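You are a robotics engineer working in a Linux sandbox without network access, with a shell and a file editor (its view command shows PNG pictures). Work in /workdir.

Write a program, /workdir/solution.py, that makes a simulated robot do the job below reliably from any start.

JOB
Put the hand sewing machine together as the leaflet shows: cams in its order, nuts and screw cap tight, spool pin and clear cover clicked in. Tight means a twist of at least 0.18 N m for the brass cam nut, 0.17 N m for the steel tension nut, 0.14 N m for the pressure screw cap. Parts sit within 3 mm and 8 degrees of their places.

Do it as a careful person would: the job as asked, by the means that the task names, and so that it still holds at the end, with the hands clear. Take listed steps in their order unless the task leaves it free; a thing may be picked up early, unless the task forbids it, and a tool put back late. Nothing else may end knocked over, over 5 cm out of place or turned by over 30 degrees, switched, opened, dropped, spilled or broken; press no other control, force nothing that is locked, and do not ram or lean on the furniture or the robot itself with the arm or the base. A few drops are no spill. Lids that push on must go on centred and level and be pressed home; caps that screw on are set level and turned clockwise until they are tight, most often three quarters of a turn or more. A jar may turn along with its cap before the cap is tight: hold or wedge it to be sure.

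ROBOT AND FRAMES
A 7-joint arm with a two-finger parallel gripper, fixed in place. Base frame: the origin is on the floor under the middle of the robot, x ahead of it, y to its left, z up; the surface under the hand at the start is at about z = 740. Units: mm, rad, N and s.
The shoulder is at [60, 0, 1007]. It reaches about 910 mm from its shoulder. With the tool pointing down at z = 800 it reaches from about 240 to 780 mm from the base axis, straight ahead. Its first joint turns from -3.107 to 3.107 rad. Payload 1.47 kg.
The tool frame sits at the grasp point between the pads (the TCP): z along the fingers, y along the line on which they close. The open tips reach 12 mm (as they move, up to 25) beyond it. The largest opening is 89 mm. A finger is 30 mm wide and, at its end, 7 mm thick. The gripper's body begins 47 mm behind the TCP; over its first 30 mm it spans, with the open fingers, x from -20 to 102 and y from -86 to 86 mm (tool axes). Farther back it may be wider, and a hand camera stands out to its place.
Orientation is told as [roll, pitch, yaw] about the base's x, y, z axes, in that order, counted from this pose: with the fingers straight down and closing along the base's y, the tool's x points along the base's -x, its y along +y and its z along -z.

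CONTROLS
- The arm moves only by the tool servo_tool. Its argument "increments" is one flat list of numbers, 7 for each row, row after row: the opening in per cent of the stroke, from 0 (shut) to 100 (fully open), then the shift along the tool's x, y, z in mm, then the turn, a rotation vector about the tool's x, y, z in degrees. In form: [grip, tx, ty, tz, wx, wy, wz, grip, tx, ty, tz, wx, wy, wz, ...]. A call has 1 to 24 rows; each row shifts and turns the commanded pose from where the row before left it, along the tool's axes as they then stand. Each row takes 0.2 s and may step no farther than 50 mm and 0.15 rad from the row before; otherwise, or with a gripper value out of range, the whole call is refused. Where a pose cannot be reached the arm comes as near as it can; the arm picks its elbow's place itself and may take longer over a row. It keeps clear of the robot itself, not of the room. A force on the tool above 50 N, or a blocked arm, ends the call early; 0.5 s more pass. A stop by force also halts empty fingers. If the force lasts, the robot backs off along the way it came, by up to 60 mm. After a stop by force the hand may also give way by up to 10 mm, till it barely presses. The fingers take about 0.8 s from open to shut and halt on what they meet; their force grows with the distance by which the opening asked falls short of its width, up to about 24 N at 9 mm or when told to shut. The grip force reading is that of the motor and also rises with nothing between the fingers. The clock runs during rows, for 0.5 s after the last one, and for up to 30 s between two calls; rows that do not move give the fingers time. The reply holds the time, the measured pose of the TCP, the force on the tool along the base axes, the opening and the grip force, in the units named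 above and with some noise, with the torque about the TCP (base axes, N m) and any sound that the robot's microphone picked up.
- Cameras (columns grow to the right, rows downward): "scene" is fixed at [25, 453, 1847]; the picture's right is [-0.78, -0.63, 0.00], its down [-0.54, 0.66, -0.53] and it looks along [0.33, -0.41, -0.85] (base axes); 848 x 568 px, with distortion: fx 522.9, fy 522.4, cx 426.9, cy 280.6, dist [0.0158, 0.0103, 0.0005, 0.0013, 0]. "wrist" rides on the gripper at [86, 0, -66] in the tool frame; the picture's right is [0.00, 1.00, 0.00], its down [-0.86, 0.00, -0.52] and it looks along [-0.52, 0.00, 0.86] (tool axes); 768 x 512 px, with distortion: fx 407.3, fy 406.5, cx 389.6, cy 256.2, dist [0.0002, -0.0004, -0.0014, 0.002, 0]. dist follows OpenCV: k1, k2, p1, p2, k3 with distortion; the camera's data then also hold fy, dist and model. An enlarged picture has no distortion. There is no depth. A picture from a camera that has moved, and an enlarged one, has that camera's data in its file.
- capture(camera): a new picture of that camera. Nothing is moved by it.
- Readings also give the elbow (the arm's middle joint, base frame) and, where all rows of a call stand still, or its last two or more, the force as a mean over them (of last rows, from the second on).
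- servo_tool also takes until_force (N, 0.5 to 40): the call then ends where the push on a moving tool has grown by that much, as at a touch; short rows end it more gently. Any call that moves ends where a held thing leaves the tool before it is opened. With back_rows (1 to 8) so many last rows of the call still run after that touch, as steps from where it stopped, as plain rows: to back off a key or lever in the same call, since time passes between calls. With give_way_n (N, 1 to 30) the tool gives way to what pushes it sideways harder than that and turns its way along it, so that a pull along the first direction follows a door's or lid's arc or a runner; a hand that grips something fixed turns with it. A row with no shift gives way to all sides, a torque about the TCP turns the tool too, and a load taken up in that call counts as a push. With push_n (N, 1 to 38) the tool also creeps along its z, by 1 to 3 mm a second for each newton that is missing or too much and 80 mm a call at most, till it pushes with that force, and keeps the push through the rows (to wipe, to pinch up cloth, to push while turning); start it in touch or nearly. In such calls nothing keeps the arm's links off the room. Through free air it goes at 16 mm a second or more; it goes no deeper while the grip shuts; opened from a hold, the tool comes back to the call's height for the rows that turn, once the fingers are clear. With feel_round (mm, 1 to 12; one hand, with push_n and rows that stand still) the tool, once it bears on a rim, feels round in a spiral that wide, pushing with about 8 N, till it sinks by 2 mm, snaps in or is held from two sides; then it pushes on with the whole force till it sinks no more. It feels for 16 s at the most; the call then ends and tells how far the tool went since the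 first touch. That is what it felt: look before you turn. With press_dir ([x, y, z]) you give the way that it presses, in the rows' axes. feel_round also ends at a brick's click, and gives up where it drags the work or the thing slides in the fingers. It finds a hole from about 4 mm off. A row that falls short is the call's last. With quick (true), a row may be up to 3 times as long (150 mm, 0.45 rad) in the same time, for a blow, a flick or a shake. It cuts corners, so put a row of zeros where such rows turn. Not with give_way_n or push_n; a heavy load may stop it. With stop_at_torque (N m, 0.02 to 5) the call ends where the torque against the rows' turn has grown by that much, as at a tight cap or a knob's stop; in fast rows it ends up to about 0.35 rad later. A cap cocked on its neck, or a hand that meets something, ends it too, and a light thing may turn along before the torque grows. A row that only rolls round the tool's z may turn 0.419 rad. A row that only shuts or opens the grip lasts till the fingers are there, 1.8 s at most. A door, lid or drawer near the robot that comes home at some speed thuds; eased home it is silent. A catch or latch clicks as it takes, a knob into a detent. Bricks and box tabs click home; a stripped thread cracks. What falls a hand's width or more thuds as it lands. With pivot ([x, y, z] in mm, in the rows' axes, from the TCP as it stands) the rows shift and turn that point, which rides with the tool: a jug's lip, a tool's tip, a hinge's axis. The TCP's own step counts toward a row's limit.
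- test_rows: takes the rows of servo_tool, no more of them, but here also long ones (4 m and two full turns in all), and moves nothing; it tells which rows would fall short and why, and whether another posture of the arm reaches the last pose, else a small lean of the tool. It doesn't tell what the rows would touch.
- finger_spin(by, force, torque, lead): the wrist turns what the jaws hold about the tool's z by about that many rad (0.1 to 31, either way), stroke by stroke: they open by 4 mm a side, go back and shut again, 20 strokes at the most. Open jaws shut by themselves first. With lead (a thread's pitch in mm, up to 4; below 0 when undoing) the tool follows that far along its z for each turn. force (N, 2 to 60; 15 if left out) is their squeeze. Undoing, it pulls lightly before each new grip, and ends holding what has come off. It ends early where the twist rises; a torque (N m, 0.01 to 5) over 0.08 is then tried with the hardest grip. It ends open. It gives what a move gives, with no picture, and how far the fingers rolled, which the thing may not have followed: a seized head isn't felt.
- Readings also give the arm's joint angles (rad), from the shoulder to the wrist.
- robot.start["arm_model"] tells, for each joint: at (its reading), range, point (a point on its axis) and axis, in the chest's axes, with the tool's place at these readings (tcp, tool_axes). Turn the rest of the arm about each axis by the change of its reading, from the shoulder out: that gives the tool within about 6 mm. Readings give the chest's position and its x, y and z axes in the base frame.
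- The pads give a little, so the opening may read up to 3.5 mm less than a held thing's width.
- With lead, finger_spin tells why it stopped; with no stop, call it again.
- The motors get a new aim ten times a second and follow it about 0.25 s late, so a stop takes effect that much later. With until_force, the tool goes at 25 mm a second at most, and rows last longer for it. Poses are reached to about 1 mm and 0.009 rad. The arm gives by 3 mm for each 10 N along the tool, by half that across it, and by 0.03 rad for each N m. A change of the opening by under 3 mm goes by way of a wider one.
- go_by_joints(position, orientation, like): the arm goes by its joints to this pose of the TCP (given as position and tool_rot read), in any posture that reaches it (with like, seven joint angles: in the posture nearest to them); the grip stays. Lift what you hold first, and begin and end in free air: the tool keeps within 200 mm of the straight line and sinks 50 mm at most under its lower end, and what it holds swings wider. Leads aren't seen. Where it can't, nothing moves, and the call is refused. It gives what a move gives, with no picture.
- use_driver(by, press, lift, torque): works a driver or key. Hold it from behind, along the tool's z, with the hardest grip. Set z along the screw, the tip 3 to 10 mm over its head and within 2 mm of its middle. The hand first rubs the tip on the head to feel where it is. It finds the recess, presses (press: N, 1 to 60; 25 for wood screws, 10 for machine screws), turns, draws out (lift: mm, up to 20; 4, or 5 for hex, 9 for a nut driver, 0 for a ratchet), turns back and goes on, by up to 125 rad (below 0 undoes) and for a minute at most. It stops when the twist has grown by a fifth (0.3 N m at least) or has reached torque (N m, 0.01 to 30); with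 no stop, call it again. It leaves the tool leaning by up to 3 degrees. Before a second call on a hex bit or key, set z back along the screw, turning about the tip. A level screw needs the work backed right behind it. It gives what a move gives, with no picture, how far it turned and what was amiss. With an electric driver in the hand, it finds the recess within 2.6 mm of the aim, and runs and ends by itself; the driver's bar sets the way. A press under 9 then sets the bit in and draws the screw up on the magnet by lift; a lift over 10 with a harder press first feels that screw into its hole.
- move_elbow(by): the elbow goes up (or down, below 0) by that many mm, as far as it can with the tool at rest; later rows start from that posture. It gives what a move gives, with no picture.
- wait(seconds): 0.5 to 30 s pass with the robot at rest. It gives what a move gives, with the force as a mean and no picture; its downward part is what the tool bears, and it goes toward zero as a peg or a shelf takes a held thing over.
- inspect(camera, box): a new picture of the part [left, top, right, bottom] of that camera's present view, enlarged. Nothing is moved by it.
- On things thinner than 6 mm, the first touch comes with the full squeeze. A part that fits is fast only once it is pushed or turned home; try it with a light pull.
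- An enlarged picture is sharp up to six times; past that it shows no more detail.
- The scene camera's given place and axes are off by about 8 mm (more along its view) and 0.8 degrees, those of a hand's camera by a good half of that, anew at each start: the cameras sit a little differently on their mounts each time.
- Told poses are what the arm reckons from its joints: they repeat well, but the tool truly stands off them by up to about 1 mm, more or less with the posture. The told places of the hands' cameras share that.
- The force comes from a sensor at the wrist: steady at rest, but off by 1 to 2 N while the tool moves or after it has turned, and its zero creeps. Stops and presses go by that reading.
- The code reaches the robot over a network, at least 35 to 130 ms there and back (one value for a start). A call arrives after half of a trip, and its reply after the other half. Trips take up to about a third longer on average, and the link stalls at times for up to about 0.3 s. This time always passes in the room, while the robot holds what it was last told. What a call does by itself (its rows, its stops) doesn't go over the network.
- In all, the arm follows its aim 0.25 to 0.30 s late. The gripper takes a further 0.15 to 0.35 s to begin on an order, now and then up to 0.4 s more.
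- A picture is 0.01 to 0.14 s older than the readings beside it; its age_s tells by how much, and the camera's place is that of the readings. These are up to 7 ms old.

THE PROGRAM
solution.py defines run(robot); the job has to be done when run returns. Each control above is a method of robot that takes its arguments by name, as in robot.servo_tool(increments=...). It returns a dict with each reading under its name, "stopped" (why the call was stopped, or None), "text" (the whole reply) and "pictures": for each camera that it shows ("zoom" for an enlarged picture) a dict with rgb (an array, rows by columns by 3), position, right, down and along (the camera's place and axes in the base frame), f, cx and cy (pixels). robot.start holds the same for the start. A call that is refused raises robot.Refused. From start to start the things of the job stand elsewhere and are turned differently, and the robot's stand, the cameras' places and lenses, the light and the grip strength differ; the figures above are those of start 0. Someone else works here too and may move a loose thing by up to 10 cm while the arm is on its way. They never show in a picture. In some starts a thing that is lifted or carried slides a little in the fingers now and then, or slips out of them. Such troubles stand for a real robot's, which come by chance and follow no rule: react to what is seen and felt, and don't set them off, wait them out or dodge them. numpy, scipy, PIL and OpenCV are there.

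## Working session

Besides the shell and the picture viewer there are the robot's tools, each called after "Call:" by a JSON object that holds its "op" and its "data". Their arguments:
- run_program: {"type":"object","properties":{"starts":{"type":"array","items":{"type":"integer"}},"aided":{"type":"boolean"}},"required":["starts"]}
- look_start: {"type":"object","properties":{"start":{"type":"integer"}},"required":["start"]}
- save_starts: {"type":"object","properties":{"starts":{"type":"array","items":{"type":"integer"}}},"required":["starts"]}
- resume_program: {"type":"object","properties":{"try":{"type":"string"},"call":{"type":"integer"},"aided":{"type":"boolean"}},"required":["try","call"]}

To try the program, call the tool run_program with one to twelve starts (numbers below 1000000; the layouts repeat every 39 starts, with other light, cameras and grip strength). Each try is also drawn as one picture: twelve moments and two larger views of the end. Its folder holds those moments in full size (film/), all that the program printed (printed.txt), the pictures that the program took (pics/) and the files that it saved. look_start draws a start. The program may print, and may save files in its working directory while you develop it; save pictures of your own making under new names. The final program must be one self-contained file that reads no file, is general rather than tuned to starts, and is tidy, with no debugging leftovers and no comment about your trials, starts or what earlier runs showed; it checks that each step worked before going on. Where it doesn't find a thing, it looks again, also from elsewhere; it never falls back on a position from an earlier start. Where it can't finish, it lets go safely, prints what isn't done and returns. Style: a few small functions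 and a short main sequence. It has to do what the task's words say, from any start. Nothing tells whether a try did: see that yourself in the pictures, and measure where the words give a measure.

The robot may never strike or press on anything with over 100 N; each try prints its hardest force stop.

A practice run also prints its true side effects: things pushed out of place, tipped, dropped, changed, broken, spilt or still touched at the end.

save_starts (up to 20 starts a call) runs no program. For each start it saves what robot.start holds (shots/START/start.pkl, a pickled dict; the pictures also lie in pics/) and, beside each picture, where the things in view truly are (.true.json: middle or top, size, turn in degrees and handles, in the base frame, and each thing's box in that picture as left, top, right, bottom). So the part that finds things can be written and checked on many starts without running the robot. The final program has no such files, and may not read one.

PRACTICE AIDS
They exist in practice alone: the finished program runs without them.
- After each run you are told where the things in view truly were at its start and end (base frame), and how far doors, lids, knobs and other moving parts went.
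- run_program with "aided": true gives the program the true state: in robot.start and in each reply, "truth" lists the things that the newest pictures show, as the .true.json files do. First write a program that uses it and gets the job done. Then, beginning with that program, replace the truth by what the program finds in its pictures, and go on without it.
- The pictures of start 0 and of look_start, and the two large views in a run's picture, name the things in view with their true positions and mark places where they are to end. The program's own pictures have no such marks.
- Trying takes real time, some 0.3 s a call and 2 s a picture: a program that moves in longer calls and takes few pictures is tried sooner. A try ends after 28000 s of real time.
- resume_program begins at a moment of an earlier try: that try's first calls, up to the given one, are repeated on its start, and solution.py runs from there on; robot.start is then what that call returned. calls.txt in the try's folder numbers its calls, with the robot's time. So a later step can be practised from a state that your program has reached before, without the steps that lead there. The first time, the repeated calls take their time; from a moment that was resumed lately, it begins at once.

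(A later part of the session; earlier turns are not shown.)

```bash
cd /workdir && cat src/f_plan.py src/g_skills.py
```

```text
# ---------------------------------------------------------------- choosing grasps and routes

Grasp = namedtuple('Grasp', 'start hold goal')  # the part's frame where it lies, within the tool's, and where it is to go
GAP = 7.0                           # the fingers open this much wider than a part
WRIST = 2.6                         # the hand turns this far either way
LEAN = 1.05                         # and leans this far
NOTCH = QUARTER / 9
LINKS = np.array([(0, -38, 36), (0, 0, 36), (0, 45, 36), (40, 48, 34), (80, 35, 36), (125, 12, 42), (170, 0, 47), (250, 0, 48),
                  (250, 60, 48)])   # spheres that cover the forearm: how far behind the wrist joint, how far right, radius


def fingertip(opening):
    """How far the fingertips reach beyond the tool's origin."""
    return np.sqrt(55 ** 2 - (opening / 2 - 8.5) ** 2) - 29.8


def hand(opening):
    """Spheres that cover the hand, as rows of centre and radius in the tool frame."""
    tip, y = fingertip(opening), opening / 2
    half = [(x, y + 3.5, tip - z, 3.5) for x in (-11.5, -4, 4, 11.5) for z in (3.5, 13)]
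    half += [(x, y + 7.5, tip - z, 7.5) for x in (-8, 8) for z in (27, 40)]
    half += [(0, y + 22, tip - 62, 17), (0, 40, -67, 20), (0, 12, -67, 20), (0, 25, -110, 38), (82, 6, -74, 22),
             (55, 0, -100, 20), (-40, 15, -132, 30), (0, 0, -180, 50), (0, 0, -250, 56)]
    return np.concatenate([half, np.multiply(half, [1, -1, 1, 1])])


def clearance(blocks, spheres, points, heading, lean, reserve=0):
    """The room between each block and the arm with the tool at each point; far below zero where the arm cannot do it."""
    axes, (wrist, forearm, _) = attitude(heading, lean), skeleton(points, heading, lean)
    right = unit(np.cross(axes[:, 2], points - wrist))
    links = wrist[:, None] - LINKS[:, :1] * forearm[:, None] + LINKS[:, 1:2] * right[:, None]
    centres = np.concatenate([points[:, None] + spheres[:, :3] @ axes.T, links], 1)
    room = np.min([block.distance(centres) - np.r_[spheres[:, 3], LINKS[:, 2]] for block in blocks], 2)
    span = np.linalg.norm(wrist - SHOULDER, axis=1)
    return np.where((SHORTEST < span) & (span < LONGEST - reserve) & (np.abs(heading - azimuth(wrist)) < WRIST), room, -99)


def pose_for(frame, hold):
    """The tool's pose that has a held part at `frame`."""
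    heading, lean = bearing(frame.axes @ hold.axes.T, azimuth(frame.origin))
    return frame.origin - attitude(heading, lean) @ hold.origin, heading, lean


def options(blocks, kind, frame, pitch, feet, shunned=()):
    """For each notch round a part that is held at a pitch to its axis: the room of each foot, and the awkwardness."""
    near = [block for block in blocks if block.distance(frame.origin + 100 * UP) < 300]
    room, cost, spheres = np.full((36, len(feet)), -99.0), np.zeros((36, 1)), hand(kind.width + GAP)
    for notch in range(0, 36, 1 if frame.upright else 18):
        axes = frame.axes @ attitude(notch * NOTCH, pitch)
        heading, lean = bearing(axes, azimuth(frame.origin))
        if abs(lean) < LEAN:
            room[notch] = clearance(near, spheres, frame.origin - feet @ axes.T, heading, lean, 10).min(0)
            cost[notch] = 0.1 * (heading - azimuth(frame.origin)) ** 2 + 2 * sum(abs(wrap(heading - h)) < 0.5 for h in shunned)
    return room, cost


def tilt(frame, pitch):
    """How far the hand must lean at the least to hold a part at that pitch."""
    return min(abs(bearing(frame.axes @ attitude(side, pitch), 0)[1]) for side in (0, np.pi))


def plan(bench, part, goal, period):
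    """The best grasp that takes a part to the frame `goal`, turned to within `period` of it, or None."""
    kind, blocks, best = part.kind, bench.obstacles() + bench.floors(), (-np.inf, None)
    starts = [part.frame] + [part.frame.nudged([0, 0, kind.height], [0, np.pi, 0])] * (kind is HANDLE)
    depths = (0, kind.grip[1] - kind.grip[0]) if part.frame.axes[2, 2] > 0.7 else (3, 3 + kind.radius / 5)
    shifts, depths = np.array(list(product([0, -4, 4, -8, 8, -11, 11], np.linspace(*depths, 4)))).T
    allowed = (np.arange(36)[:, None, None] - np.arange(36)[:, None]) % max(round(period / NOTCH), 1) == 0
    ways = [(2 * (tilt(start, pitch) + tilt(goal, pitch)) + 0.1 * abs(tilt(start, pitch) - tilt(goal, pitch)), pitch, k)
            for pitch in np.arange(-32, 32) * np.pi / 32 for k, start in enumerate(starts)]
    for price, pitch, k in sorted(ways):
        if best[0] > 5.5 - price or price > 4 * LEAN:
            break
        feet = np.c_[shifts, 0 * shifts, fingertip(kind.width) - depths] - kind.grip[1] * attitude(0, pitch)[2]
        first_room, first_cost = options(blocks, kind, starts[k], pitch, feet, part.shunned)
        last_room, last_cost = options(blocks, kind, goal, pitch, feet)
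        room = np.minimum(first_room[:, None], last_room + 2)
        merit = np.minimum(room, 4.5) + np.clip(room - 4.5, 0, 10) / 50 + depths / (depths.max() + 1) - 0.08 * np.abs(shifts)
        merit = np.where(allowed & (room > 1.5), merit - first_cost[:, None] - last_cost - price, -np.inf)
        first, last, foot = np.unravel_index(merit.argmax(), merit.shape)
        if merit.max() > best[0]:
            best = (merit.max(), Grasp(starts[k], Frame(feet[foot], attitude(first * NOTCH, pitch).T),
                                       Frame(goal.origin, goal.axes @ turn((last - first) * NOTCH))))
    return best[1]


def profile(blocks, spheres, corners):
    """The lowest safe poses along straight lines through `corners`, closer together near the ends; None if there are none."""
    marks = np.r_[0, np.cumsum(np.linalg.norm(np.diff(corners, axis=0) * [1, 1, 0, 130, 130], axis=1) + 1e-6)]
    ways = marks[-1] * (1 - np.cos(np.linspace(0, np.pi, int(marks[-1] / 32) + 2))) / 2
    poses = np.transpose([np.interp(ways, marks, values) for values in corners.T])
    levels = corners[-1, 2] + 15 * np.arange((corners[:, 2].min() - corners[-1, 2]) // 15, (TRAVEL + 40 - corners[-1, 2]) / 15)
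    first, last = (clearance(blocks, spheres, pose[None, :3], *pose[3:]) for pose in corners[[0, -1]])
    free = np.array([(clearance(blocks, spheres, grid(*pose[:2, None], 0)[0] + levels[:, None] * UP, *pose[3:])
                      > np.clip(np.minimum(first + 0.4 * way, last + 0.4 * (marks[-1] - way)) - 1, 1, 20)).all(0)
                     for way, pose in zip(ways, poses)])
    lowest = np.pad(free.argmax(1), 1, 'edge')
    lowest = np.max([lowest[:-2], lowest[1:-1], lowest[2:]], 0)
    lowest = np.minimum(np.maximum.accumulate(lowest), np.maximum.accumulate(lowest[::-1])[::-1])
    poses[:, 2] = np.maximum(levels[lowest], np.where(ways < 20, corners[0, 2] + 20, 0))
    return np.r_[corners[:1], poses, corners[-1:]] if free[np.arange(len(free)), lowest].all() else None


def route(bench, part, start, end):
    """Poses that carry a part from one pose to another, lifting it no more than is needed; None if there are none."""
    load = part.hold.out(np.r_[part.kind.edges[::9, 0], [[0, 0, 0]]])
    spheres = np.r_[hand(part.kind.width), np.c_[load, 0 * load[:, 0]]]
    blocks = [block for block in bench.obstacles() if block.height != TRAY_RIM] + [box(bench.machine, *BENCH, TRAY_RIM)]
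    blocks += [block._replace(height=block.height - 12, rounding=block.rounding + 100) for other in bench.loose
               if other.frame and other.kind.height > 20 for block in other.kind.bulk(other.frame)]  # it may have been moved
    start, end = np.r_[start], np.r_[end]
    detours = [[end + np.r_[bench.machine.axes @ turn(k * np.pi / 4) @ [160, 0, 0], (start - end)[3:] / 4]] for k in range(8)]
    routes = [profile(blocks, spheres, np.array([start, *via, end])) for via in [[], *detours]]
    return min((poses for poses in routes if poses is not None), default=None,
               key=lambda poses: np.linalg.norm(np.diff(poses[:, :3], axis=0), axis=1) @ (poses[1:, 2] - TABLE))


# ---------------------------------------------------------------- handling a part

def holding(arm, kind):
    return -4 - 4 * (kind in CAMS) < arm.width - kind.width < 2 and arm.opening < arm.width


def check_hold(arm, part):
    if not holding(arm, part.kind):
        raise Failed(f'the {part.kind.name} is not in the fingers')


def sight(bench, part, grasp):
    """Hover over a part, and measure it from close by."""
    arm, kind, (point, heading, lean) = bench.arm, part.kind, pose_for(grasp.start, grasp.hold)
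    arm.rise()
    arm.opening = kind.width + GAP
    if not arm.travel(point + 85 * UP, heading, lean):
        raise Failed(f'the arm did not get to the {kind.name}')
    pivot = Frame(kind.middle(grasp.start), np.eye(3))
    view = arm.look_at(pivot.origin, 22 + np.hypot(kind.radius, kind.height / 2))
    spread = (10, 10, 0, 0, 0, 0.15 * bool(kind.period or not grasp.start.upright))
    frame, support = bench.vet(kind, view, *locate(kind, view, grasp.start, pivot, spread))
    if support < LIKELY:
        raise Failed(f'the {kind.name} is not where it was seen')
    return frame


def take(bench, part, grasp):
    """Close the fingers on a part."""
    arm, kind = bench.arm, part.kind
    part.shunned.append(pose_for(grasp.start, grasp.hold)[1])
    frame = sight(bench, part, grasp)
    point, heading, lean = pose_for(frame, grasp.hold)
    above = frame.out(kind.edges[:, 0])[:, 2].max() + 12 + fingertip(kind.width) * np.cos(lean) + 15 * abs(np.sin(lean))
    if arm.steer([*point[:2], above], heading, lean, until_force=8):
        arm.advance((point[2] - arm.tool.origin[2]) * UP, 5)
    if arm.tool.origin[2] > point[2] + 2:
        raise Failed(f'the way to the {kind.name} is blocked')
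    arm.grip(0)
    check_hold(arm, part)
    hold = arm.tool.relate(frame)
    part.hold, part.frame = Frame(hold.origin * [1, 0, 1], hold.axes), None
    part.guesses.insert(0, frame)
    part.shunned.pop()


def feel_hold(arm, part):
    """Measure the hold anew, since a part may slide in the fingers."""
    kind, expected = part.kind, arm.tool.chain(part.hold)
    pivot = Frame(expected.out(0, 0, kind.grip[1]), turn(arm.heading))
    view = arm.look_at(expected.out(0, 0, min(kind.height / 2, 25)), 40)
    frame, support = locate(kind, view, expected, pivot, (7, 0.9, 7, 0, 0.22, 0.15 * bool(kind.period or not expected.upright)))
    if support > LIKELY:
        part.hold = arm.tool.relate(frame)


def present(bench, part, goal, way):
    """Carry a part to `goal`, which lies in free air, arriving against the direction `way`."""
    arm, pose = bench.arm, pose_for(goal.moved(8 * way), part.hold)
    poses = route(bench, part, (arm.point, arm.heading, arm.lean), pose)
    arrived = arm.travel(*pose) if poses is None else arm.follow(poses[1:])
    check_hold(arm, part)
    if not arrived:
        raise Failed(f'the {part.kind.name} could not be carried there')
    feel_hold(arm, part)
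    arm.steer(*pose_for(goal, part.hold))
    check_hold(arm, part)


def release(arm, part):
    arm.grip(max(arm.width, part.kind.width) + GAP - 1)
    arm.move(arm.point + 24 * UP, step=12)
    part.hold = None


def put_down(bench, part, frame):
    """Set a held part down gently at a frame."""
    present(bench, part, frame.moved(18 * UP), UP)
    bench.arm.advance(-22 * UP, 3)
    release(bench.arm, part)
    part.guesses.insert(0, frame)


def let_go(bench, part):
    """Put back what is still held, and take the hand away."""
    arm = bench.arm
    if part.hold and holding(arm, part.kind):
        try:
            put_down(bench, part, part.guesses[0])
        except Failed:
            arm.advance(-400 * UP * holding(arm, part.kind), 3)
    release(arm, part)
    arm.rise()
    part.frame = None
```

```bash
cd /workdir && cat src/h_job.py; cat dev/t40.py
```

```text
# ---------------------------------------------------------------- fitting the parts
# A seat has the frame that its part is to have, and these lengths along that frame's axis: `mouth`, where the part's
# foot meets the post or hole, and `slack`, how far short of its place the part may be let go.

Seat = namedtuple('Seat', 'kind frame mouth slack fasten')


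def lift_of(arm, part, seat):
    """How far the held part is short of its seat."""
    return seat.frame.into(arm.tool.out(part.hold.origin))[2]


def thread_on(arm, part, seat):
    """Slide a part on to its post or into its hole, feeling for the way where it catches; True if it went."""
    inward = -seat.frame.axes[:, 2]
    for _ in range(3):
        arm.advance(inward * (lift_of(arm, part, seat) - max(seat.slack - 5, -1)), 6)
        if holding(arm, part.kind) and lift_of(arm, part, seat) > seat.slack:
            arm.press(inward, 8, feel_round=3)
        check_hold(arm, part)
        if lift_of(arm, part, seat) <= seat.slack:
            return True
    return False


def click(arm, part, seat):
    """Press a part home till it is heard to snap in."""
    for force in (18, 28):
        if 'snap' not in arm.heard:
            arm.press(-UP, force)
    return 'snap' in arm.heard


def tighten(arm, part, seat):
    """Run a nut down in light strokes, and tighten it with the full grip."""
    kind, ahead, lift = part.kind, azimuth(seat.frame.origin), max(lift_of(arm, part, seat), 0)
    for _ in range(26):
        arm.grip(kind.width + 6)
        arm.move(seat.frame.out(0, 0, lift + kind.grip[0] + 1 + fingertip(kind.width)), lean=0)
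        arm.roll(ahead + 1.9, 0.41)
        arm.grip(kind.width - 5.5)
        if not arm.roll(ahead - 1.5, 0.41, stop_at_torque=0.11):
            arm.grip(0)
            if not arm.roll(arm.heading - 0.8, 0.05, stop_at_torque=TIGHT):
                return True
        lift = max(lift - (ahead + 1.9 - arm.heading) / (2 * np.pi), 0)
    return False


def seats(bench):
    """The leaflet's steps, in their order."""
    steps = [(CASE, (*WELL, 40), 54.7, 13.5, None), (BOBBIN, (*WELL, 42), 55, 12.5, None), (PLATE, (*WELL, 54.7), BED, 2, None)]
    steps += [(kind, (SHAFT, 0, 224 + 8 * k), 277, 2, None) for k, kind in enumerate(bench.cams)]
    steps += [(BRASS_NUT, (SHAFT, 0, 264), 277, 8.5, tighten), (COVER, (SHAFT, 0, 225), 277, 4, click),
              (DISC, (TENSION, 0, 225), 262, 9, None), (DISC, (TENSION, 0, 229.5), 262, 9, None),
              (CUP, (TENSION, 0, 234), 262, 4, None), (CAP, (STUD, 0, 225), 237, 6.5, tighten),
              (STEEL_NUT, (TENSION, 0, 250), 262, 8.5, tighten), (PIN, (PIN_HOLE, 0, 210.6), 223, 6, click),
              (FELT, (PIN_HOLE, 0, 225), 291, 14, None), (SPOOL, (PIN_HOLE, 0, 230), 291, 4, None)]
    upright = [Seat(kind, bench.machine.nudged(place, np.zeros(3)), top - place[2], *rest) for kind, place, top, *rest in steps]
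    return upright + [Seat(HANDLE, bench.machine.nudged([197.5, -58, 140.7], [0, QUARTER, 0]), 51, 2, None)]


def on_post(seat, frame):
    """How far short of its seat a part is that sits on its post or in its hole; None if it is elsewhere."""
    x, y, lift = seat.frame.into(frame.origin)
    return lift if np.hypot(x, y) < 4 and -3 < lift < seat.mouth and frame.axes[:, 2] @ seat.frame.axes[:, 2] > 0.9 else None


def look_on_post(bench, seat, view=None):
    """The best fit of a part on its post, and its support."""
    kind, frame = seat.kind, seat.frame
    view = view or bench.peer(frame.out(0, 0, (seat.mouth + kind.height) / 2), 10 + kind.radius + (seat.mouth + kind.height) / 3)
    frame, support = bench.vet(kind, view, *locate(kind, view, frame, frame, (1.9, 1.9, seat.mouth, 0, 0, kind.period / 2)))
    return frame, support * (on_post(seat, frame) is not None)


def search(bench, part, seat):
    """Fits of a missing part: on its post, where it last lay, where the table has changed, and at the other guesses."""
    kind = part.kind
    yield look_on_post(bench, seat)
    yield bench.examine(kind, part.guesses[:1])
    for place in bench.changes():
        yield bench.examine(kind, [kind.resting(place, 0, rest) for rest in kind.rests], 24)
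    for frame in part.guesses[1:8]:
        yield bench.examine(kind, [frame])


def grasp_for(bench, part, seat):
    """A grasp that takes a part to its seat, or None after moving the part to where it is easier to grasp."""
    kind, goal = part.kind, seat.frame.moved(max(seat.slack - 4, 1) * seat.frame.axes[:, 2])
    grasp = plan(bench, part, goal, kind.period)
    if grasp:
        return grasp
    for rest, place in product(kind.rests[:2], bench.free_spots()):
        grasp = plan(bench, part, kind.resting(place, azimuth(place), rest), 0)
        if grasp:
            take(bench, part, grasp)
            return put_down(bench, part, grasp.goal)
    raise Failed(f'the {kind.name} cannot be grasped')


def install(bench, part, seat, grasp):
    """Take a part, fit it, let it go, and look where it is."""
    arm, kind, outward = bench.arm, part.kind, seat.frame.axes[:, 2]
    take(bench, part, grasp)
    goal, lift = Frame(seat.frame.origin, grasp.goal.axes), on_post(seat, part.guesses[0])
    if lift is not None:
        arm.steer(*pose_for(goal.moved((lift + 2 * bool(kind.period)) * outward), part.hold), until_force=10)
    else:
        present(bench, part, goal.moved((seat.mouth + 9) * outward), outward)
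    if not thread_on(arm, part, seat):
        arm.advance((seat.mouth + 17 - lift_of(arm, part, seat)) * outward, 15)
        present(bench, part, goal.moved((seat.mouth + 9) * outward), outward)
        if not thread_on(arm, part, seat):
            arm.advance((seat.mouth + 9 - lift_of(arm, part, seat)) * outward, 15)
            raise Failed(f'the {kind.name} does not go on')
    part.fast = bool(seat.fasten and seat.fasten(arm, part, seat))
    release(arm, part)
    arm.move(within_reach(arm.point + 60 * UP, arm.heading, arm.lean))
    view = arm.look_at(kind.middle(seat.frame), 25 + kind.radius + kind.height / 3)
    part.frame = best_of([look_on_post(bench, seat, view)])


def in_place(part, seat):
    lift = on_post(seat, part.frame)
    return lift is not None and lift < 2.8 and (part.fast or not seat.fasten)


def do_step(bench, seat):
    """Work at one step of the leaflet until its part is seen to be in place."""
    part = next(part for part in bench.loose if part.kind is seat.kind)
    bench.arm.heard = ''
    for _ in range(9):
        try:
            part.frame = part.frame or best_of(search(bench, part, seat))
            if not part.frame:
                raise Failed(f'the {part.kind.name} was not found')
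            if in_place(part, seat):
                bench.loose.remove(part)
                bench.fixed += part.kind.bulk(seat.frame)[:1]
                return True
            grasp = grasp_for(bench, part, seat)
            if grasp:
                install(bench, part, seat, grasp)
        except Failed as trouble:
            print(f'trying again: {trouble}')
            let_go(bench, part)
    return False


def run(robot):
    arm = Arm(robot)
    try:
        bench = Bench(arm)
        steps = seats(bench)
        while steps and do_step(bench, steps[0]):
            steps.pop(0)
        print('not fitted: ' + ', '.join(seat.kind.name for seat in steps) if steps else 'the machine is put together')
    except (Failed, robot.Refused) as trouble:
        print(f'the machine is not put together: {trouble}')
    arm.rise()
from t26 import *
for d in sorted(R)[:21:2]:
    B=bench_of(d); out=[]
    for seat in seats(B)[:3]:
        kind=seat.kind; part=next(p for p in B.loose if p.kind is kind)
        goal=seat.frame.moved(max(seat.slack-4,1)*seat.frame.axes[:,2]); g=plan(B,part,goal,kind.period)
        if not g: out.append('NONE'); continue
        p=pose_for(g.goal,g.hold); c=clearance(B.obstacles(),hand(kind.width+GAP),p[0][None],*p[1:])
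        out.append('h %.0f lean %.2f foot %s room %.1f/%d'%(np.degrees(p[1]-B.machine.yaw),p[2],g.hold.origin.round(1)[::2],c.min(),c.argmin()))
    print(d[9:],' | '.join(out))
```

```bash
cd /workdir && cat dev/t26.py; cat dev/ed.py; cat dev/mont.py; cat dev/locs.py; ls runs | tail -20; export OMP_NUM_THREADS=1; cd dev; python3 t40.py
```

```text
from dv import *
exec(source())
R={**pickle.load(open('dev/det0.pkl','rb')),**pickle.load(open('dev/det1.pkl','rb'))}
order=[CAMS[i] for i in (0,4,2,3,1)]
def bench_of(d):
    M,S,TR,F=R[d]
    B=Bench.__new__(Bench); B.machine=Frame(*M); B.sheet=Frame(*S); B.trays=[Frame(*t) for t in TR]; B.loose=[Part(k) for k in KINDS]; B.fixed=[]; B.cams=order
    for p,f in zip(B.loose,F):
        p.frame=Frame(*f) if f else None
        if p.kind.perch or p.kind is PIN:
            height, radius = (15, 19) if p.kind is PIN else (p.kind.perch, 10)
            B.fixed.append(Block(Frame(B.on_floor(p.frame.origin), np.eye(3)), 0, 0, height, radius))
    return B
if __name__=='__main__':
  for i,d in enumerate(sorted(R)):
    if i%2!=int(sys.argv[1]): continue
    B=bench_of(d); out=[]; tp=[]; tr=[]; tops=[]
    for seat in seats(B):
        kind=seat.kind; part=next(p for p in B.loose if p.kind is kind)
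        goal=seat.frame.moved(max(seat.slack-4,1)*seat.frame.axes[:,2])
        t0=time.time(); g=plan(B,part,goal,kind.period); tp.append(time.time()-t0); tag=''
        if not g:
            tag='*%s'%B.machine.into(part.frame.origin)[:2].round()
            for rest,place in product(kind.rests[:2],B.free_spots()):
                g=plan(B,part,kind.resting(place,azimuth(place),rest),0)
                if g: break
            if g:
                part.frame=g.goal; g=plan(B,part,goal,kind.period)
                if not g: tag+='NO2'
        if not g: out.append(f'NONE {seat.kind.name}{tag}')
        else:
            p0=pose_for(g.start,g.hold); o=seat.frame.axes[:,2]; p1=pose_for(Frame(seat.frame.origin+(seat.mouth+17)*o,g.goal.axes),g.hold)
            if tag or abs(p0[2])>.01 or abs(p1[2])>.01: out.append(f'{seat.kind.name[:3]}{seat.kind.name[-2:]}{tag} {p0[2]:.1f}/{p1[2]:.1f}')
            part.hold,part.frame=g.hold,None
            t0=time.time(); r=route(B,part,p0,p1); tr.append(time.time()-t0)
            tops.append('--' if r is None else '%.0f'%(r[:,2].max()-max(p0[0][2],p1[0][2])))
        B.loose.remove(part); B.fixed+=kind.bulk(seat.frame)[:1]
    print(d[9:],'plan %.1f route %.1f'%(max(tp),max(tr)),', '.join(out),'\n     ',' '.join(tops),flush=True)
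def sub(f,*pairs):
    f='/workdir/'+f; s=open(f).read()
    for a,b in pairs:
        assert a in s,(f,a)
        s=s.replace(a,b)
    open(f,'w').write(s)
import sys, cv2, numpy as np
# usage: mont.py out cols scale rot files...
out, cols, sc, rot = sys.argv[1], int(sys.argv[2]), float(sys.argv[3]), int(sys.argv[4])
ims=[]
for f in sys.argv[5:]:
    im=cv2.imread(f)
    if rot: im=im[::-1,::-1].copy()
    im=cv2.resize(im,None,fx=sc,fy=sc,interpolation=cv2.INTER_AREA if sc<1 else cv2.INTER_CUBIC)
    t='/'.join(f.split('/')[-3:]).replace('pics/','').replace('.png','').replace('.jpg','')
    cv2.putText(im,t[-34:],(4,14),0,0.45,(0,0,0),3); cv2.putText(im,t[-34:],(4,14),0,0.45,(0,255,255),1)
    ims.append(im)
h=max(i.shape[0] for i in ims); w=max(i.shape[1] for i in ims)
rows=(len(ims)+cols-1)//cols
M=np.zeros((rows*h,cols*w,3),np.uint8)
for k,i in enumerate(ims): M[k//cols*h:k//cols*h+i.shape[0],k%cols*w:k%cols*w+i.shape[1]]=i
cv2.imwrite(out,M,[1,90])
from dv import *
def records(G,pat='/workdir/runs/018_start*',kind=None,who=None):
    F=G['Frame']
    for d in sorted(glob.glob(pat)):
        zs=sorted(glob.glob(d+'/pics/*zoom*.png'),key=lambda f:int(os.path.basename(f).split('_')[0]))
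        fs=sorted(glob.glob(d+'/loc_*.pkl'))
        for k,f in enumerate(fs):
            r=pickle.load(open(f,'rb')); r['dir']=d
            if (kind and r['kind'] not in kind) or (who and r['who'] not in who): continue
            pic=dict(r['pic'],rgb=cv2.imdecode(r['pic']['png'],1)) if 'pic' in r else load(zs[k-len(fs)])
            for k in('tool','eye','expected','pivot','found'): r[k]=F(*r[k])
            T=r['tool']; r['view']=G['View'](pic,T,F(T.into(r['eye'].origin),T.axes.T@r['eye'].axes))
            yield r
015_start37
016_start13
016_start21
016_start24
016_start27
017_start0
017_start1
017_start5
017_start7
018_start0
018_start1
018_start5
018_start7
019_start5
019_start7
020_start16
021_start0
021_start10
021_start20
021_start3Traceback (most recent call last):
  File "/workdir/dev/t40.py", line 1, in <module>
    from t26 import *
  File "/workdir/dev/t26.py", line 3, in <module>
    R={**pickle.load(open('dev/det0.pkl','rb')),**pickle.load(open('dev/det1.pkl','rb'))}
                     ~~~~^^^^^^^^^^^^^^^^^^^^^
FileNotFoundError: [Errno 2] No such file or directory: 'dev/det0.pkl'
```

```bash
cd /workdir && grep -n "STEP" runs/018_start7/log.txt | head -30; awk '/=== STEP bobbin case/,/=== STEP yellow/' runs/018_start7/log.txt | cut -c1-260 | head -120
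```

```text
(no output)
```

```bash
cd /workdir && export OMP_NUM_THREADS=1; python3 dev/t40.py; head -c 5000 runs/018_start7/log.txt | cut -c1-240; ls runs/021_start0 | head -80
```

```text
start0 h 140 lean 0.29 foot [ 6.9 32.6] room 1.2/3 | h 180 lean 0.20 foot [ 1.4 32. ] room 0.7/4 | h 150 lean 0.29 foot [11.6 35.6] room 1.8/5
start10 h 140 lean 0.29 foot [ 6.9 32.6] room 1.2/3 | h 160 lean 0.29 foot [10.  31.9] room 1.9/4 | h 150 lean 0.29 foot [11.6 35.6] room 1.8/5
start2 h 140 lean 0.29 foot [ 6.9 32.6] room 1.2/3 | h 160 lean 0.29 foot [10.  31.9] room 1.9/4 | h 150 lean 0.29 foot [11.6 35.6] room 1.8/5
start4 h 140 lean 0.29 foot [ 6.9 32.6] room 1.2/3 | h 160 lean 0.29 foot [10.  31.9] room 1.9/4 | h 160 lean 0.29 foot [11.6 35.6] room 4.1/5
start6 h 140 lean 0.29 foot [ 6.9 32.6] room 1.2/3 | h 160 lean 0.29 foot [10.  31.9] room 1.9/4 | h 150 lean 0.29 foot [11.6 35.6] room 1.8/5
start8 h 140 lean 0.29 foot [ 6.9 32.6] room 1.2/3 | h 70 lean -0.59 foot [-14.9  30.5] room 1.7/4 | h 150 lean 0.29 foot [11.6 35.6] room 1.8/5
start13 h 140 lean 0.29 foot [ 6.9 32.6] room 1.2/3 | h 160 lean 0.29 foot [10.  31.9] room 1.9/4 | h 150 lean 0.29 foot [11.6 35.6] room 1.8/5
start21 h 140 lean 0.29 foot [ 6.9 32.6] room 1.2/3 | h 160 lean 0.29 foot [10.  31.9] room 1.9/4 | h 150 lean 0.29 foot [11.6 35.6] room 1.8/5
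start27 h 140 lean 0.29 foot [ 6.9 32.6] room 1.2/3 | h 160 lean 0.29 foot [10.  31.9] room 1.9/4 | h 150 lean 0.29 foot [11.6 35.6] room 1.8/5
start35 h 140 lean 0.29 foot [ 6.9 32.6] room 1.2/3 | h 160 lean 0.29 foot [10.  31.9] room 1.9/4 | h 160 lean 0.29 foot [11.6 35.6] room 4.1/5
start24 h 140 lean 0.29 foot [ 6.9 32.6] room 1.2/3 | h 160 lean 0.29 foot [10.  31.9] room 1.9/4 | h 150 lean 0.29 foot [11.6 35.6] room 1.8/5
   0.9 #1    . servo 1  [ 319.7    5.6 1177.4] F [0.1 0.1 0. ] Tz 0.0 w 88.9 0.0 j [0.6 0.6 2.3] | 
   1.7 #2    . servo 1  [ 319.7    5.6 1177.4] F [0.1 0.  0. ] Tz 0.0 w 88.9 0.0 j [0.6 0.6 2.3] | 
   5.2 #3    . go_by 0  [ 426.3    8.3 1236.8] F [ 2.7  1.9 -1.6] Tz -0.18 w 88.9 0.1 j [ 0. -0.  0.] | 
   6.3 #4    . wait 0 {'seconds': 0.5} [ 426.1    8.2 1236.9] F [ 2.7  1.9 -1.4] Tz -0.18 w 88.9 0.1 j [0. 0. 0.] | 
   8.3 #6    . go_by 0  [ 408.4  -67.8 1115.6] F [ 2.7  2.1 -1.6] Tz -0.2 w 88.9 0.0 j [-0.1  0.1 -0.3] | 
   9.4 #7    . wait 0 {'seconds': 0.5} [ 408.6  -67.3 1116. ] F [ 3.   1.9 -1.7] Tz -0.19 w 88.9 0.0 j [-0.1  0.1 -0.3] | 
  10.9 #9    . go_by 0  [ 406.4  -66.5 1120.2] F [ 3.1  1.9 -1.3] Tz -0.19 w 88.9 0.0 j [-0.1  0.1 -0.3] | 
  12.0 #10    . wait 0 {'seconds': 0.5} [ 406.5  -66.5 1120.1] F [ 3.   1.9 -1.3] Tz -0.19 w 88.9 0.0 j [-0.1  0.1 -0.3] | 
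  14.7 #12    . go_by 0  [ 421.2 -110.6 1124.1] F [ 2.1  1.3 -1.5] Tz -0.22 w 88.9 0.0 j [ 0.2 -0.4  1.2] | 
  15.8 #13    . wait 0 {'seconds': 0.5} [ 421.  -110.6 1124.1] F [ 2.2  1.1 -1.6] Tz -0.22 w 88.9 0.1 j [ 0.2 -0.4  1.2] | 
  19.8 #15    . go_by 0  [ 420.7   -3.1 1123.9] F [ 2.2  2.  -0.8] Tz 0.09 w 88.9 0.1 j [-0.3  0.4 -1.5] | 
  20.9 #16    . wait 0 {'seconds': 0.5} [ 420.6   -3.1 1123.9] F [ 2.3  1.8 -0.8] Tz 0.11 w 88.9 0.0 j [-0.3  0.4 -1.5] | 
  23.6 #18    . go_by 0  [ 377.6  271.7 1133.7] F [ 2.3  2.1 -1.1] Tz -0.02 w 88.9 0.0 j [ 0.  0. -0.] | 
  24.7 #19    . wait 0 {'seconds': 0.5} [ 377.8  271.4 1133.4] F [ 2.5  2.1 -1.2] Tz -0.02 w 88.9 0.0 j [ 0.  0. -0.] | 
  26.5 #21    . go_by 0  [ 259.3   60.2 1155.3] F [ 1.5  2.3 -1.6] Tz -0.06 w 88.9 0.1 j [ 0.  0. -0.] | 
  27.6 #22    . wait 0 {'seconds': 0.5} [ 259.4   60.2 1155.3] F [ 1.6  2.5 -1.7] Tz -0.06 w 88.9 0.0 j [ 0.  0. -0.] | 
  29.8 #24    . go_by 0  [ 577.5  124.  1128.9] F [ 2.7  2.  -1.1] Tz -0.12 w 88.9 0.1 j [-0. -0.  0.] | 
  31.0 #25    . wait 0 {'seconds': 0.5} [ 577.3  124.  1128.8] F [ 2.6  1.9 -1.4] Tz -0.11 w 88.9 0.1 j [-0. -0.  0.] | 
  32.7 #27    . go_by 0  [ 577.7 -175.4 1128.8] F [ 2.7  2.1 -1.7] Tz -0.24 w 88.9 0.2 j [-0. -0.  0.] | 
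  33.8 #28    . wait 0 {'seconds': 0.5} [ 578.3 -174.8 1128.8] F [ 2.7  2.  -1.6] Tz -0.24 w 88.9 0.0 j [-0. -0.  0.] | 
  36.0 #30    . go_by 0  [ 272.8 -168.1 1156.1] F [ 1.6  2.5 -1.6] Tz -0.08 w 88.9 0.0 j [-0. -0.  0.] | 
  37.1 #31    . wait 0 {'seconds': 0.5} [ 272.9 -168.3 1155.9] F [ 1.9  2.1 -1.6] Tz -0.08 w 88.9 0.1 j [-0. -0.  0.] | 
  39.0 #33    . go_by 0  [ 364.9 -443.3 1135.7] F [ 1.9  1.8 -1.4] Tz -0.18 w 88.9 0.0 j [-0.1 -0.   0. ] | 
  40.1 #34    . wait 0 {'seconds': 0.5} [ 364.9 -443.1 1136. ] F [ 2.1  1.7 -1.4] Tz -0.19 w 88.9 0.0 j [-0.1 -0.   0. ] | 
  42.2 #36    . go_by 0  [ 516.6 -460.3 1128.9] F [ 2.4  1.6 -1.6] Tz -0.24 w 88.9 0.0 j [ 0. -0.  0.] | 
  43.3 #37    . wait 0 {'seconds': 0.5} [ 516.7 -460.3 1128.8] F [ 2.4  1.7 -1.7] Tz -0.24 w 88.9 0.1 j [ 0. -0.  0.] | 
  48.0 #39    . go_by 0  [ 451.9 -496.9 1151.9] F [ 3.3  1.8 -1.2] Tz -0.23 w 88.9 0.1 j [ 0.5  0.8 -1.4] | 
  49.1 #40    . wait 0 {'seconds': 0.5} [ 451.9 -496.8 1151.8] F [ 3.4  1.6 -1.2] Tz -0.2 w 88.9 0.1 j [ 0.5  0.8 -1.4] | 
  49.1 #42 STUDY [434.4 -66.3 740. ] -89.98 [ 86.6   0.4 -67.4] ['b', 'y', 'r', 'w', 'g']
  49.1 #42    [('blue cam', [-366.0, -65.0], [0.7, -1.0]), ('green cam', [-283.0, -143.0], [0.31, -1.0]), ('red cam', [-437.0, -18.0], [0.55, 0.31]), ('white cam', [-273.0, -50.0], [0.92, 0.34]), ('yellow cam', [-348.0, 98.0], [0.9, 0.13]),
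  49.1 #42 === INSTALL bobbin case real 79
  49.1 #42 PLAN bobbin case [-197.  177.    0.] h -0.06 lean 0.2 foot [ 1.7  0.  32.9] last -3.14
  65.2 #43    . servo 1  [ 453.1 -496.4 1152. ] F [ 3.2  1.3 -1.3] Tz -0.16 w 40.7 0.1 j [ 0.5  0.8 -1.4] | 
  68.0 #44    . go_by 0  [ 575.4  122.8 1120.1] F [ 1.4  3.3 -1.6] Tz 0.04 w 40.7 0.1 j [0.  0.  0.1] | 
  70.4 #45    . servo 8  [615.5 131.2 857.1] F [ 1.3  2.5 -2.2] Tz 0.01 w 40.7 0.0 j [0.  0.  0.1] | 
  70.4 #46 LOC sight bobbin case d [ 1.1 -0.  -0. ] rot [ 0. -0. -0.] sup 0.59 truth-fit [-0.4  0.7 -0.5] tilt 0
  72.0 #47    . servo 4  [615.9 130.  793.1] F [ 1.5  2.6 -1.8] Tz 0.02 w 40.7 0.0 j [0.  0.  0.1] | 
  73.9 #48    . servo 6 {'until_force': 5} [616.2 130.2 772.3] F [-0.2 -0.1 -0.1] Tz 0.01 w 40.7 0.0 j [0.  0.  0.1] | 
  75.3 #49    . servo 1  [616.2 130.1 772.4] 
calls.txt
film
film.png
loc_001.pkl
loc_001_examine_threadspool.jpg
loc_002.pkl
loc_002_examine_crankhandle.jpg
loc_003.pkl
loc_003_examine_tensiondisc.jpg
loc_004.pkl
loc_004_examine_clearcover.jpg
loc_005.pkl
loc_005_examine_tensiondisc.jpg
loc_006.pkl
loc_006_examine_tensiondisc.jpg
loc_007.pkl
loc_007_examine_steeltensionnut.jpg
loc_008.pkl
loc_008_examine_spoolfelt.jpg
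loc_009.pkl
loc_009_examine_spoolpin.jpg
loc_010.pkl
loc_010_examine_brasscamnut.jpg
loc_011.pkl
loc_011_examine_whitecam.jpg
loc_012.pkl
loc_012_examine_redcam.jpg
loc_013.pkl
loc_013_examine_coverplate.jpg
loc_014.pkl
loc_014_examine_springcup.jpg
loc_015.pkl
loc_015_examine_bluecam.jpg
loc_016.pkl
loc_016_examine_greencam.jpg
loc_017.pkl
loc_017_examine_screwcap.jpg
loc_018.pkl
loc_018_examine_bobbincase.jpg
loc_019.pkl
loc_019_examine_yellowcam.jpg
loc_020.pkl
loc_020_examine_bobbin.jpg
loc_021.pkl
loc_021_sight_bobbincase.jpg
loc_022.pkl
loc_022_feel_hold_bobbincase.jpg
loc_023.pkl
loc_023_look_on_post_bobbincase.jpg
loc_024.pkl
loc_024_look_on_post_bobbincase.jpg
loc_025.pkl
loc_025_examine_bobbincase.jpg
loc_026.pkl
loc_026_examine_bobbincase.jpg
loc_027.pkl
loc_027_examine_bobbincase.jpg
loc_028.pkl
loc_028_examine_bobbincase.jpg
loc_029.pkl
loc_029_examine_bobbincase.jpg
loc_030.pkl
loc_030_examine_bobbincase.jpg
loc_031.pkl
loc_031_examine_bobbincase.jpg
loc_032.pkl
loc_032_sight_bobbincase.jpg
loc_033.pkl
loc_033_look_on_post_bobbincase.jpg
loc_034.pkl
loc_034_examine_bobbincase.jpg
loc_035.pkl
loc_035_examine_bobbincase.jpg
loc_036.pkl
loc_036_examine_bobbincase.jpg
loc_037.pkl
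loc_037_examine_bobbincase.jpg
loc_038.pkl
loc_038_examine_bobbincase.jpg
loc_039.pkl
```

```bash
cd /workdir && awk '/INSTALL bobbin case/,/INSTALL blue/' runs/018_start7/log.txt | cut -c1-250; ls runs/021_start0/*.jpg | sed -n 22,26p; ls runs/021_start0/pics | sed -n 1,60p | tr '\n' ' '
```

```text
  49.1 #42 === INSTALL bobbin case real 79
  49.1 #42 PLAN bobbin case [-197.  177.    0.] h -0.06 lean 0.2 foot [ 1.7  0.  32.9] last -3.14
  65.2 #43    . servo 1  [ 453.1 -496.4 1152. ] F [ 3.2  1.3 -1.3] Tz -0.16 w 40.7 0.1 j [ 0.5  0.8 -1.4] | 
  68.0 #44    . go_by 0  [ 575.4  122.8 1120.1] F [ 1.4  3.3 -1.6] Tz 0.04 w 40.7 0.1 j [0.  0.  0.1] | 
  70.4 #45    . servo 8  [615.5 131.2 857.1] F [ 1.3  2.5 -2.2] Tz 0.01 w 40.7 0.0 j [0.  0.  0.1] | 
  70.4 #46 LOC sight bobbin case d [ 1.1 -0.  -0. ] rot [ 0. -0. -0.] sup 0.59 truth-fit [-0.4  0.7 -0.5] tilt 0
  72.0 #47    . servo 4  [615.9 130.  793.1] F [ 1.5  2.6 -1.8] Tz 0.02 w 40.7 0.0 j [0.  0.  0.1] | 
  73.9 #48    . servo 6 {'until_force': 5} [616.2 130.2 772.3] F [-0.2 -0.1 -0.1] Tz 0.01 w 40.7 0.0 j [0.  0.  0.1] | 
  75.3 #49    . servo 1  [616.2 130.1 772.4] F [-0.1 -0.2  0.2] Tz 0.0 w 32.7 28.0 j [0.  0.  0.1] | 
  76.6 #50    . servo 3  [615.3 129.9 797.4] F [ 0.  -0.1 -0.7] Tz -0.01 w 32.7 28.1 j [0.  0.  0.1] | 
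  79.5 #51    . servo 10  [ 581.   122.  1119.6] F [-0.1  0.  -0.5] Tz 0.0 w 32.7 27.4 j [0.  0.  0.1] | 
  81.9 #52    . go_by 0  [ 430.4   70.6 1119.8] F [-0.6 -0.8  0.1] Tz 0.03 w 32.7 27.5 j [ 0.1 -0.2 -1.3] | 
  84.0 #53    . servo 7  [430.9  71.2 844. ] F [-0.5 -0.8  0.1] Tz 0.02 w 32.7 27.5 j [ 0.1 -0.3 -1.1] | 
  84.0 #54 LOC feel_hold bobbin case d [-0.9  0.  -0.5] rot [ 0.   0.3 -0. ] sup 0.68 truth-fit [ 1.6 -0.1  0.4] tilt 0
  85.0 #55    . servo 1  [430.7  71.4 836.8] F [-0.4 -0.9  0.1] Tz 0.01 w 32.7 27.8 j [ 0.1 -0.3 -1.1] | 
  85.0 #55      lift 23.9 xy [0.2 0.3]
  86.6 #56    . servo 4 {'until_force': 6} [430.1  71.  820.8] F [-0.3 -0.4  0.7] Tz 0.0 w 32.7 28.0 j [ 0.1 -0.3 -1.1] | 
  86.6 #56      lift 7.9 xy [ 0.7 -0.3]
  88.4 #57    . servo 1  [430.2  70.9 820.5] F [ 0.1 -0.3 -1.4] Tz 0.0 w 38.0 0.1 j [ 0.1 -0.3 -1.1] | 
  89.4 #58    . servo 2  [430.1  71.8 845.8] F [-0.2  0.2 -0.3] Tz 0.0 w 38.8 0.0 j [ 0.1 -0.3 -1.1] | 
  90.5 #59    . servo 2  [429.7  71.6 905.4] F [-0.3  0.3  0.2] Tz 0.01 w 38.8 0.0 j [ 0.1 -0.2 -1.2] | 
  90.5 #60 LOC check_seat bobbin case d [ 0.2 -0.4 -2.3] rot [ 0.  0. -0.] sup 0.57 truth-fit [-1.1  1.   0.8] tilt 0
  90.5 #60 === INSTALL bobbin real 126
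  90.5 #60 PLAN bobbin [-413. -131.    0.] h 0.61 lean 0.2 foot [-2.9  0.  30.6] last 2.97
  93.2 #61    . servo 6  [ 430.1   71.1 1120. ] F [-0.2  0.2 -0.8] Tz 0.01 w 27.7 0.0 j [ 0.1 -0.2 -1.3] | 
  95.1 #62    . go_by 0  [ 303.2  355.7 1120.1] F [0.  0.1 0. ] Tz 0.0 w 27.7 0.0 j [ 0.1 -0.1 -0.5] | 
  97.1 #63    . servo 7  [303.1 355.4 854.1] F [ 0.1  0.3 -0.1] Tz 0.0 w 27.7 0.0 j [ 0.2 -0.2 -0.5] | 
  97.1 #64 LOC sight bobbin d [0.6 0.4 0. ] rot [-0. -0.  0.] sup 1.00 truth-fit [-1.   0.3  0.5] tilt 0
  98.8 #65    . servo 4  [303.1 354.8 789.2] F [0.  0.  0.1] Tz 0.0 w 27.7 0.1 j [ 0.2 -0.2 -0.4] | 
 100.4 #66    . servo 5 {'until_force': 5} [303.7 354.7 769.3] F [ 0.1  0.  -0.1] Tz -0.01 w 27.7 0.0 j [ 0.1 -0.2 -0.4] | 
 101.8 #67    . servo 1  [303.7 354.7 769.3] F [0.  0.2 0.1] Tz -0.01 w 20.5 28.6 j [ 0.1 -0.2 -0.4] | 
 103.1 #68    . servo 3  [303.2 354.5 794.5] F [0.1 0.1 0. ] Tz -0.02 w 20.5 28.3 j [ 0.2 -0.2 -0.4] | 
 105.6 #69    . servo 9  [ 303.2  354.8 1120.4] F [-0.1  0.   0. ] Tz -0.01 w 20.5 27.6 j [ 0.2 -0.1 -0.5] | 
 107.3 #70    . go_by 0  [ 431.9   74.1 1120.3] F [-0.1  0.1 -0.1] Tz -0.01 w 20.5 27.7 j [ 0.1 -0.2 -1.1] | 
 109.4 #71    . servo 7  [431.3  74.3 841.3] F [ 0.   0.  -0.4] Tz -0.01 w 20.5 27.8 j [ 0.1 -0.2 -0.9] | 
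 109.4 #72 LOC feel_hold bobbin d [-0.5 -0.   0.2] rot [0.  0.3 0. ] sup 0.89 truth-fit [ 0.7 -0.1  0.3] tilt 0
 110.4 #73    . servo 1  [432.2  74.7 833.7] F [ 0.   0.4 -0.2] Tz -0.01 w 20.5 27.1 j [ 0.1 -0.2 -0.9] | 
 110.4 #73      lift 22.5 xy [0.2 0.2]
 112.2 #74    . servo 4 {'until_force': 6} [432.2  74.6 821.3] F [-0.1 -0.2  0.8] Tz -0.01 w 20.5 28.1 j [ 0.1 -0.3 -0.9] | stopped in row 4: touch
 112.2 #74      lift 10.1 xy [0.3 0.3]
 113.4 #75    . servo 1  [432.2  74.7 821.3] F [ 0.2 -0.1  0.1] Tz 0.0 w 26.2 0.0 j [ 0.1 -0.3 -0.9] | 
 114.7 #76    . servo 2  [431.5  75.7 845.8] F [ 0.  -0.2  0. ] Tz -0.01 w 26.2 0.0 j [ 0.1 -0.2 -1. ] | 
 115.8 #77    . servo 2  [432.1  74.9 905.2] F [ 0.   0.1 -0.1] Tz 0.0 w 26.2 0.0 j [ 0.1 -0.2 -1. ] | 
 115.8 #78 LOC check_seat bobbin d [-0.1  0.2 -0.8] rot [-0. -0.  0.] sup 1.00 truth-fit [-0.8  0.4  0.3] tilt 0
 115.8 #78 === INSTALL cover plate real 160
 115.8 #78 PLAN cover plate [-264.   34.    9.] h -0.45 lean 0.2 foot [ 2.5  0.  37.4] last -3.14
 118.5 #79    . servo 6  [ 431.7   75.  1120.2] F [ 0.   0.  -0.5] Tz 0.0 w 19.4 0.1 j [ 0.1 -0.1 -1.1] | 
 121.0 #80    . go_by 0  [ 473.8  198.  1120.2] F [ 0.2  0.9 -0.1] Tz 0.03 w 19.4 0.2 j [0.2 0.1 0.4] | 
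 123.0 #81    . servo 7  [473.3 197.6 871. ] F [ 0.5  0.6 -0.2] Tz 0.02 w 19.4 0.1 j [0.2 0.  0.4] | 
 123.0 #82 LOC sight cover plate d [ 0.   5.5 -0. ] rot [-0. -0. -0.] sup 0.53 truth-fit [-0.3 -4.8  0. ] tilt 0
 124.7 #83    . servo 4  [478.4 198.  807. ] F [ 0.6  0.9 -0.1] Tz 0.02 w 19.4 0.2 j [0.2 0.  0.4] | 
 126.5 #84    . servo 6 {'until_force': 5} [477.9 197.8 786.4] F [-0.1 -0.1  0.1] Tz 0.0 w 19.4 0.0 j [0.2 0.  0.4] | 
 127.8 #85    . servo 1  [478.1 197.8 786.7] F [ 0.1 -0.2  0.3] Tz 0.01 w 12.5 28.4 j [0.2 0.  0.4] | 
 129.0 #86    . servo 3  [478.  197.8 811.6] F [-0.1 -0.2 -0.4] Tz -0.01 w 12.5 27.6 j [0.2 0.  0.4] | 
 131.3 #87    . servo 8  [ 478.4  197.6 1120.3] F [ 0.  -0.4 -1. ] Tz -0.01 w 12.5 27.7 j [0.2 0.1 0.4] | 
 134.1 #88    . go_by 0  [ 430.4   70.5 1120.2] F [ 0.  -1.   0.2] Tz 0.02 w 12.5 28.3 j [ 0.1 -0.2 -1.3] | 
 136.1 #89    . servo 7  [430.8  70.1 855.8] F [-0.3 -0.7  0.1] Tz 0.02 w 12.5 27.7 j [ 0.1 -0.2 -1.1] | 
 136.1 #90 LOC feel_hold cover plate d [-0.7 -0.   0. ] rot [-0.  -0.1 -0.1] sup 0.52 truth-fit [-4.2 -0.2 -0.1] tilt 0
 137.2 #91    . servo 1  [430.3  71.3 846.8] F [-0.2 -1.1 -0.2] Tz 0.02 w 12.5 28.0 j [ 0.1 -0.3 -1.1] | 
 137.2 #91      lift 14.4 xy [-0.4 -0.1]
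 138.9 #92    . servo 4 {'until_force': 6} [430.8  72.  834.6] F [-0.5  0.3  1. ] Tz 0.01 w 12.5 28.2 j [ 0.1 -0.3 -1.1] | stopped in row 4: touch
 138.9 #92      lift 2.2 xy [-0.9  0.5]
 147.5 #93    . servo 3 {'push_n': 8, 'feel_round': 3} [429.5  69.2 834.8] F [1.2 0.  0.6] Tz 0.01 w 12.5 27.7 j [ 0.1 -0.3 -1.1] | the tool went since the first touch: [-1.2, -2.1, 0.1] / stopped in row 3: it sank and bears again, or is held from tw
 147.5 #93      lift 2.4 xy [ 1.7 -0.1]
 148.6 #94    . servo 1 {'until_force': 6} [429.7  69.4 834.8] F [ 0.7 -0.2  0.5] Tz 0.01 w 12.5 27.6 j [ 0.1 -0.3 -1.1] | stopped in row 1: touch
 148.6 #94      lift 2.4 xy [ 1.3 -0.2]
 155.0 #95    . servo 3 {'push_n': 8, 'feel_round': 3} [429.2  67.5 834.4] F [1.1 0.2 0.5] Tz 0.0 w 12.5 27.8 j [ 0.1 -0.3 -1.1] | the tool went since the first touch: [-0.8, -2.1, 0.3] / stopped in row 3: it sank and bears again, or is held from two
 155.0 #95      lift 2.0 xy [3.3 0.1]
 155.8 #96    . servo 1 {'until_force': 6} [430.   67.5 834.2] F [0.2 0.1 5.3] Tz -0.01 w 12.5 27.8 j [ 0.1 -0.3 -1.1] | 
 155.8 #96      lift 1.8 xy [ 3.3 -0. ]
 157.5 #97    . servo 1  [429.9  67.5 834.2] F [0.1 0.  0.1] Tz -0.01 w 18.2 0.1 j [ 0.1 -0.3 -1.1] | 
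 158.5 #98    . servo 2  [428.9  67.4 855.6] F [-0.1 -0.2 -0.3] Tz 0.0 w 18.2 0.0 j [ 0.1 -0.2 -1.1] | 
 159.6 #99    . servo 2  [428.5  67.6 915.3] F [-0.4 -0.3 -0.3] Tz 0.0 w 17.9 0.1 j [ 0.1 -0.2 -1.2] | 
 159.6 #100 LOC check_seat cover plate d [ 0.6 -0.7  8.6] rot [0.  0.  0.2] sup 0.23 truth-fit [ 8.5  1.3 -5.2] tilt 9
 159.6 #100 === INSTALL blue cam real 223
runs/021_start0/loc_022_feel_hold_bobbincase.jpg
runs/021_start0/loc_023_look_on_post_bobbincase.jpg
runs/021_start0/loc_024_look_on_post_bobbincase.jpg
runs/021_start0/loc_025_examine_bobbincase.jpg
runs/021_start0/loc_026_examine_bobbincase.jpg
000_scene.json 000_scene.png 000_wrist.json 000_wrist.png 006_wrist.json 006_wrist.png 009_wrist.json 009_wrist.png 014_wrist.json 014_wrist.png 018_wrist.json 018_wrist.png 022_wrist.json 022_wrist.png 025_wrist.json 025_wrist.png 029_wrist.json 029_wrist.png 032_wrist.json 032_wrist.png 036_wrist.json 036_wrist.png 039_wrist.json 039_wrist.png 043_wrist.json 043_wrist.png 046_wrist.json 046_wrist.png 050_wrist.json 050_wrist.png 051_zoom.json 051_zoom.png 055_zoom.json 055_zoom.png 058_zoom.json 058_zoom.png 062_zoom.json 062_zoom.png 065_zoom.json 065_zoom.png 069_zoom.json 069_zoom.png 072_zoom.json 072_zoom.png 076_zoom.json 076_zoom.png 079_zoom.json 079_zoom.png 083_zoom.json 083_zoom.png 086_zoom.json 086_zoom.png 090_zoom.json 090_zoom.png 094_zoom.json 094_zoom.png 097_zoom.json 097_zoom.png 101_zoom.json 101_zoom.png 
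```

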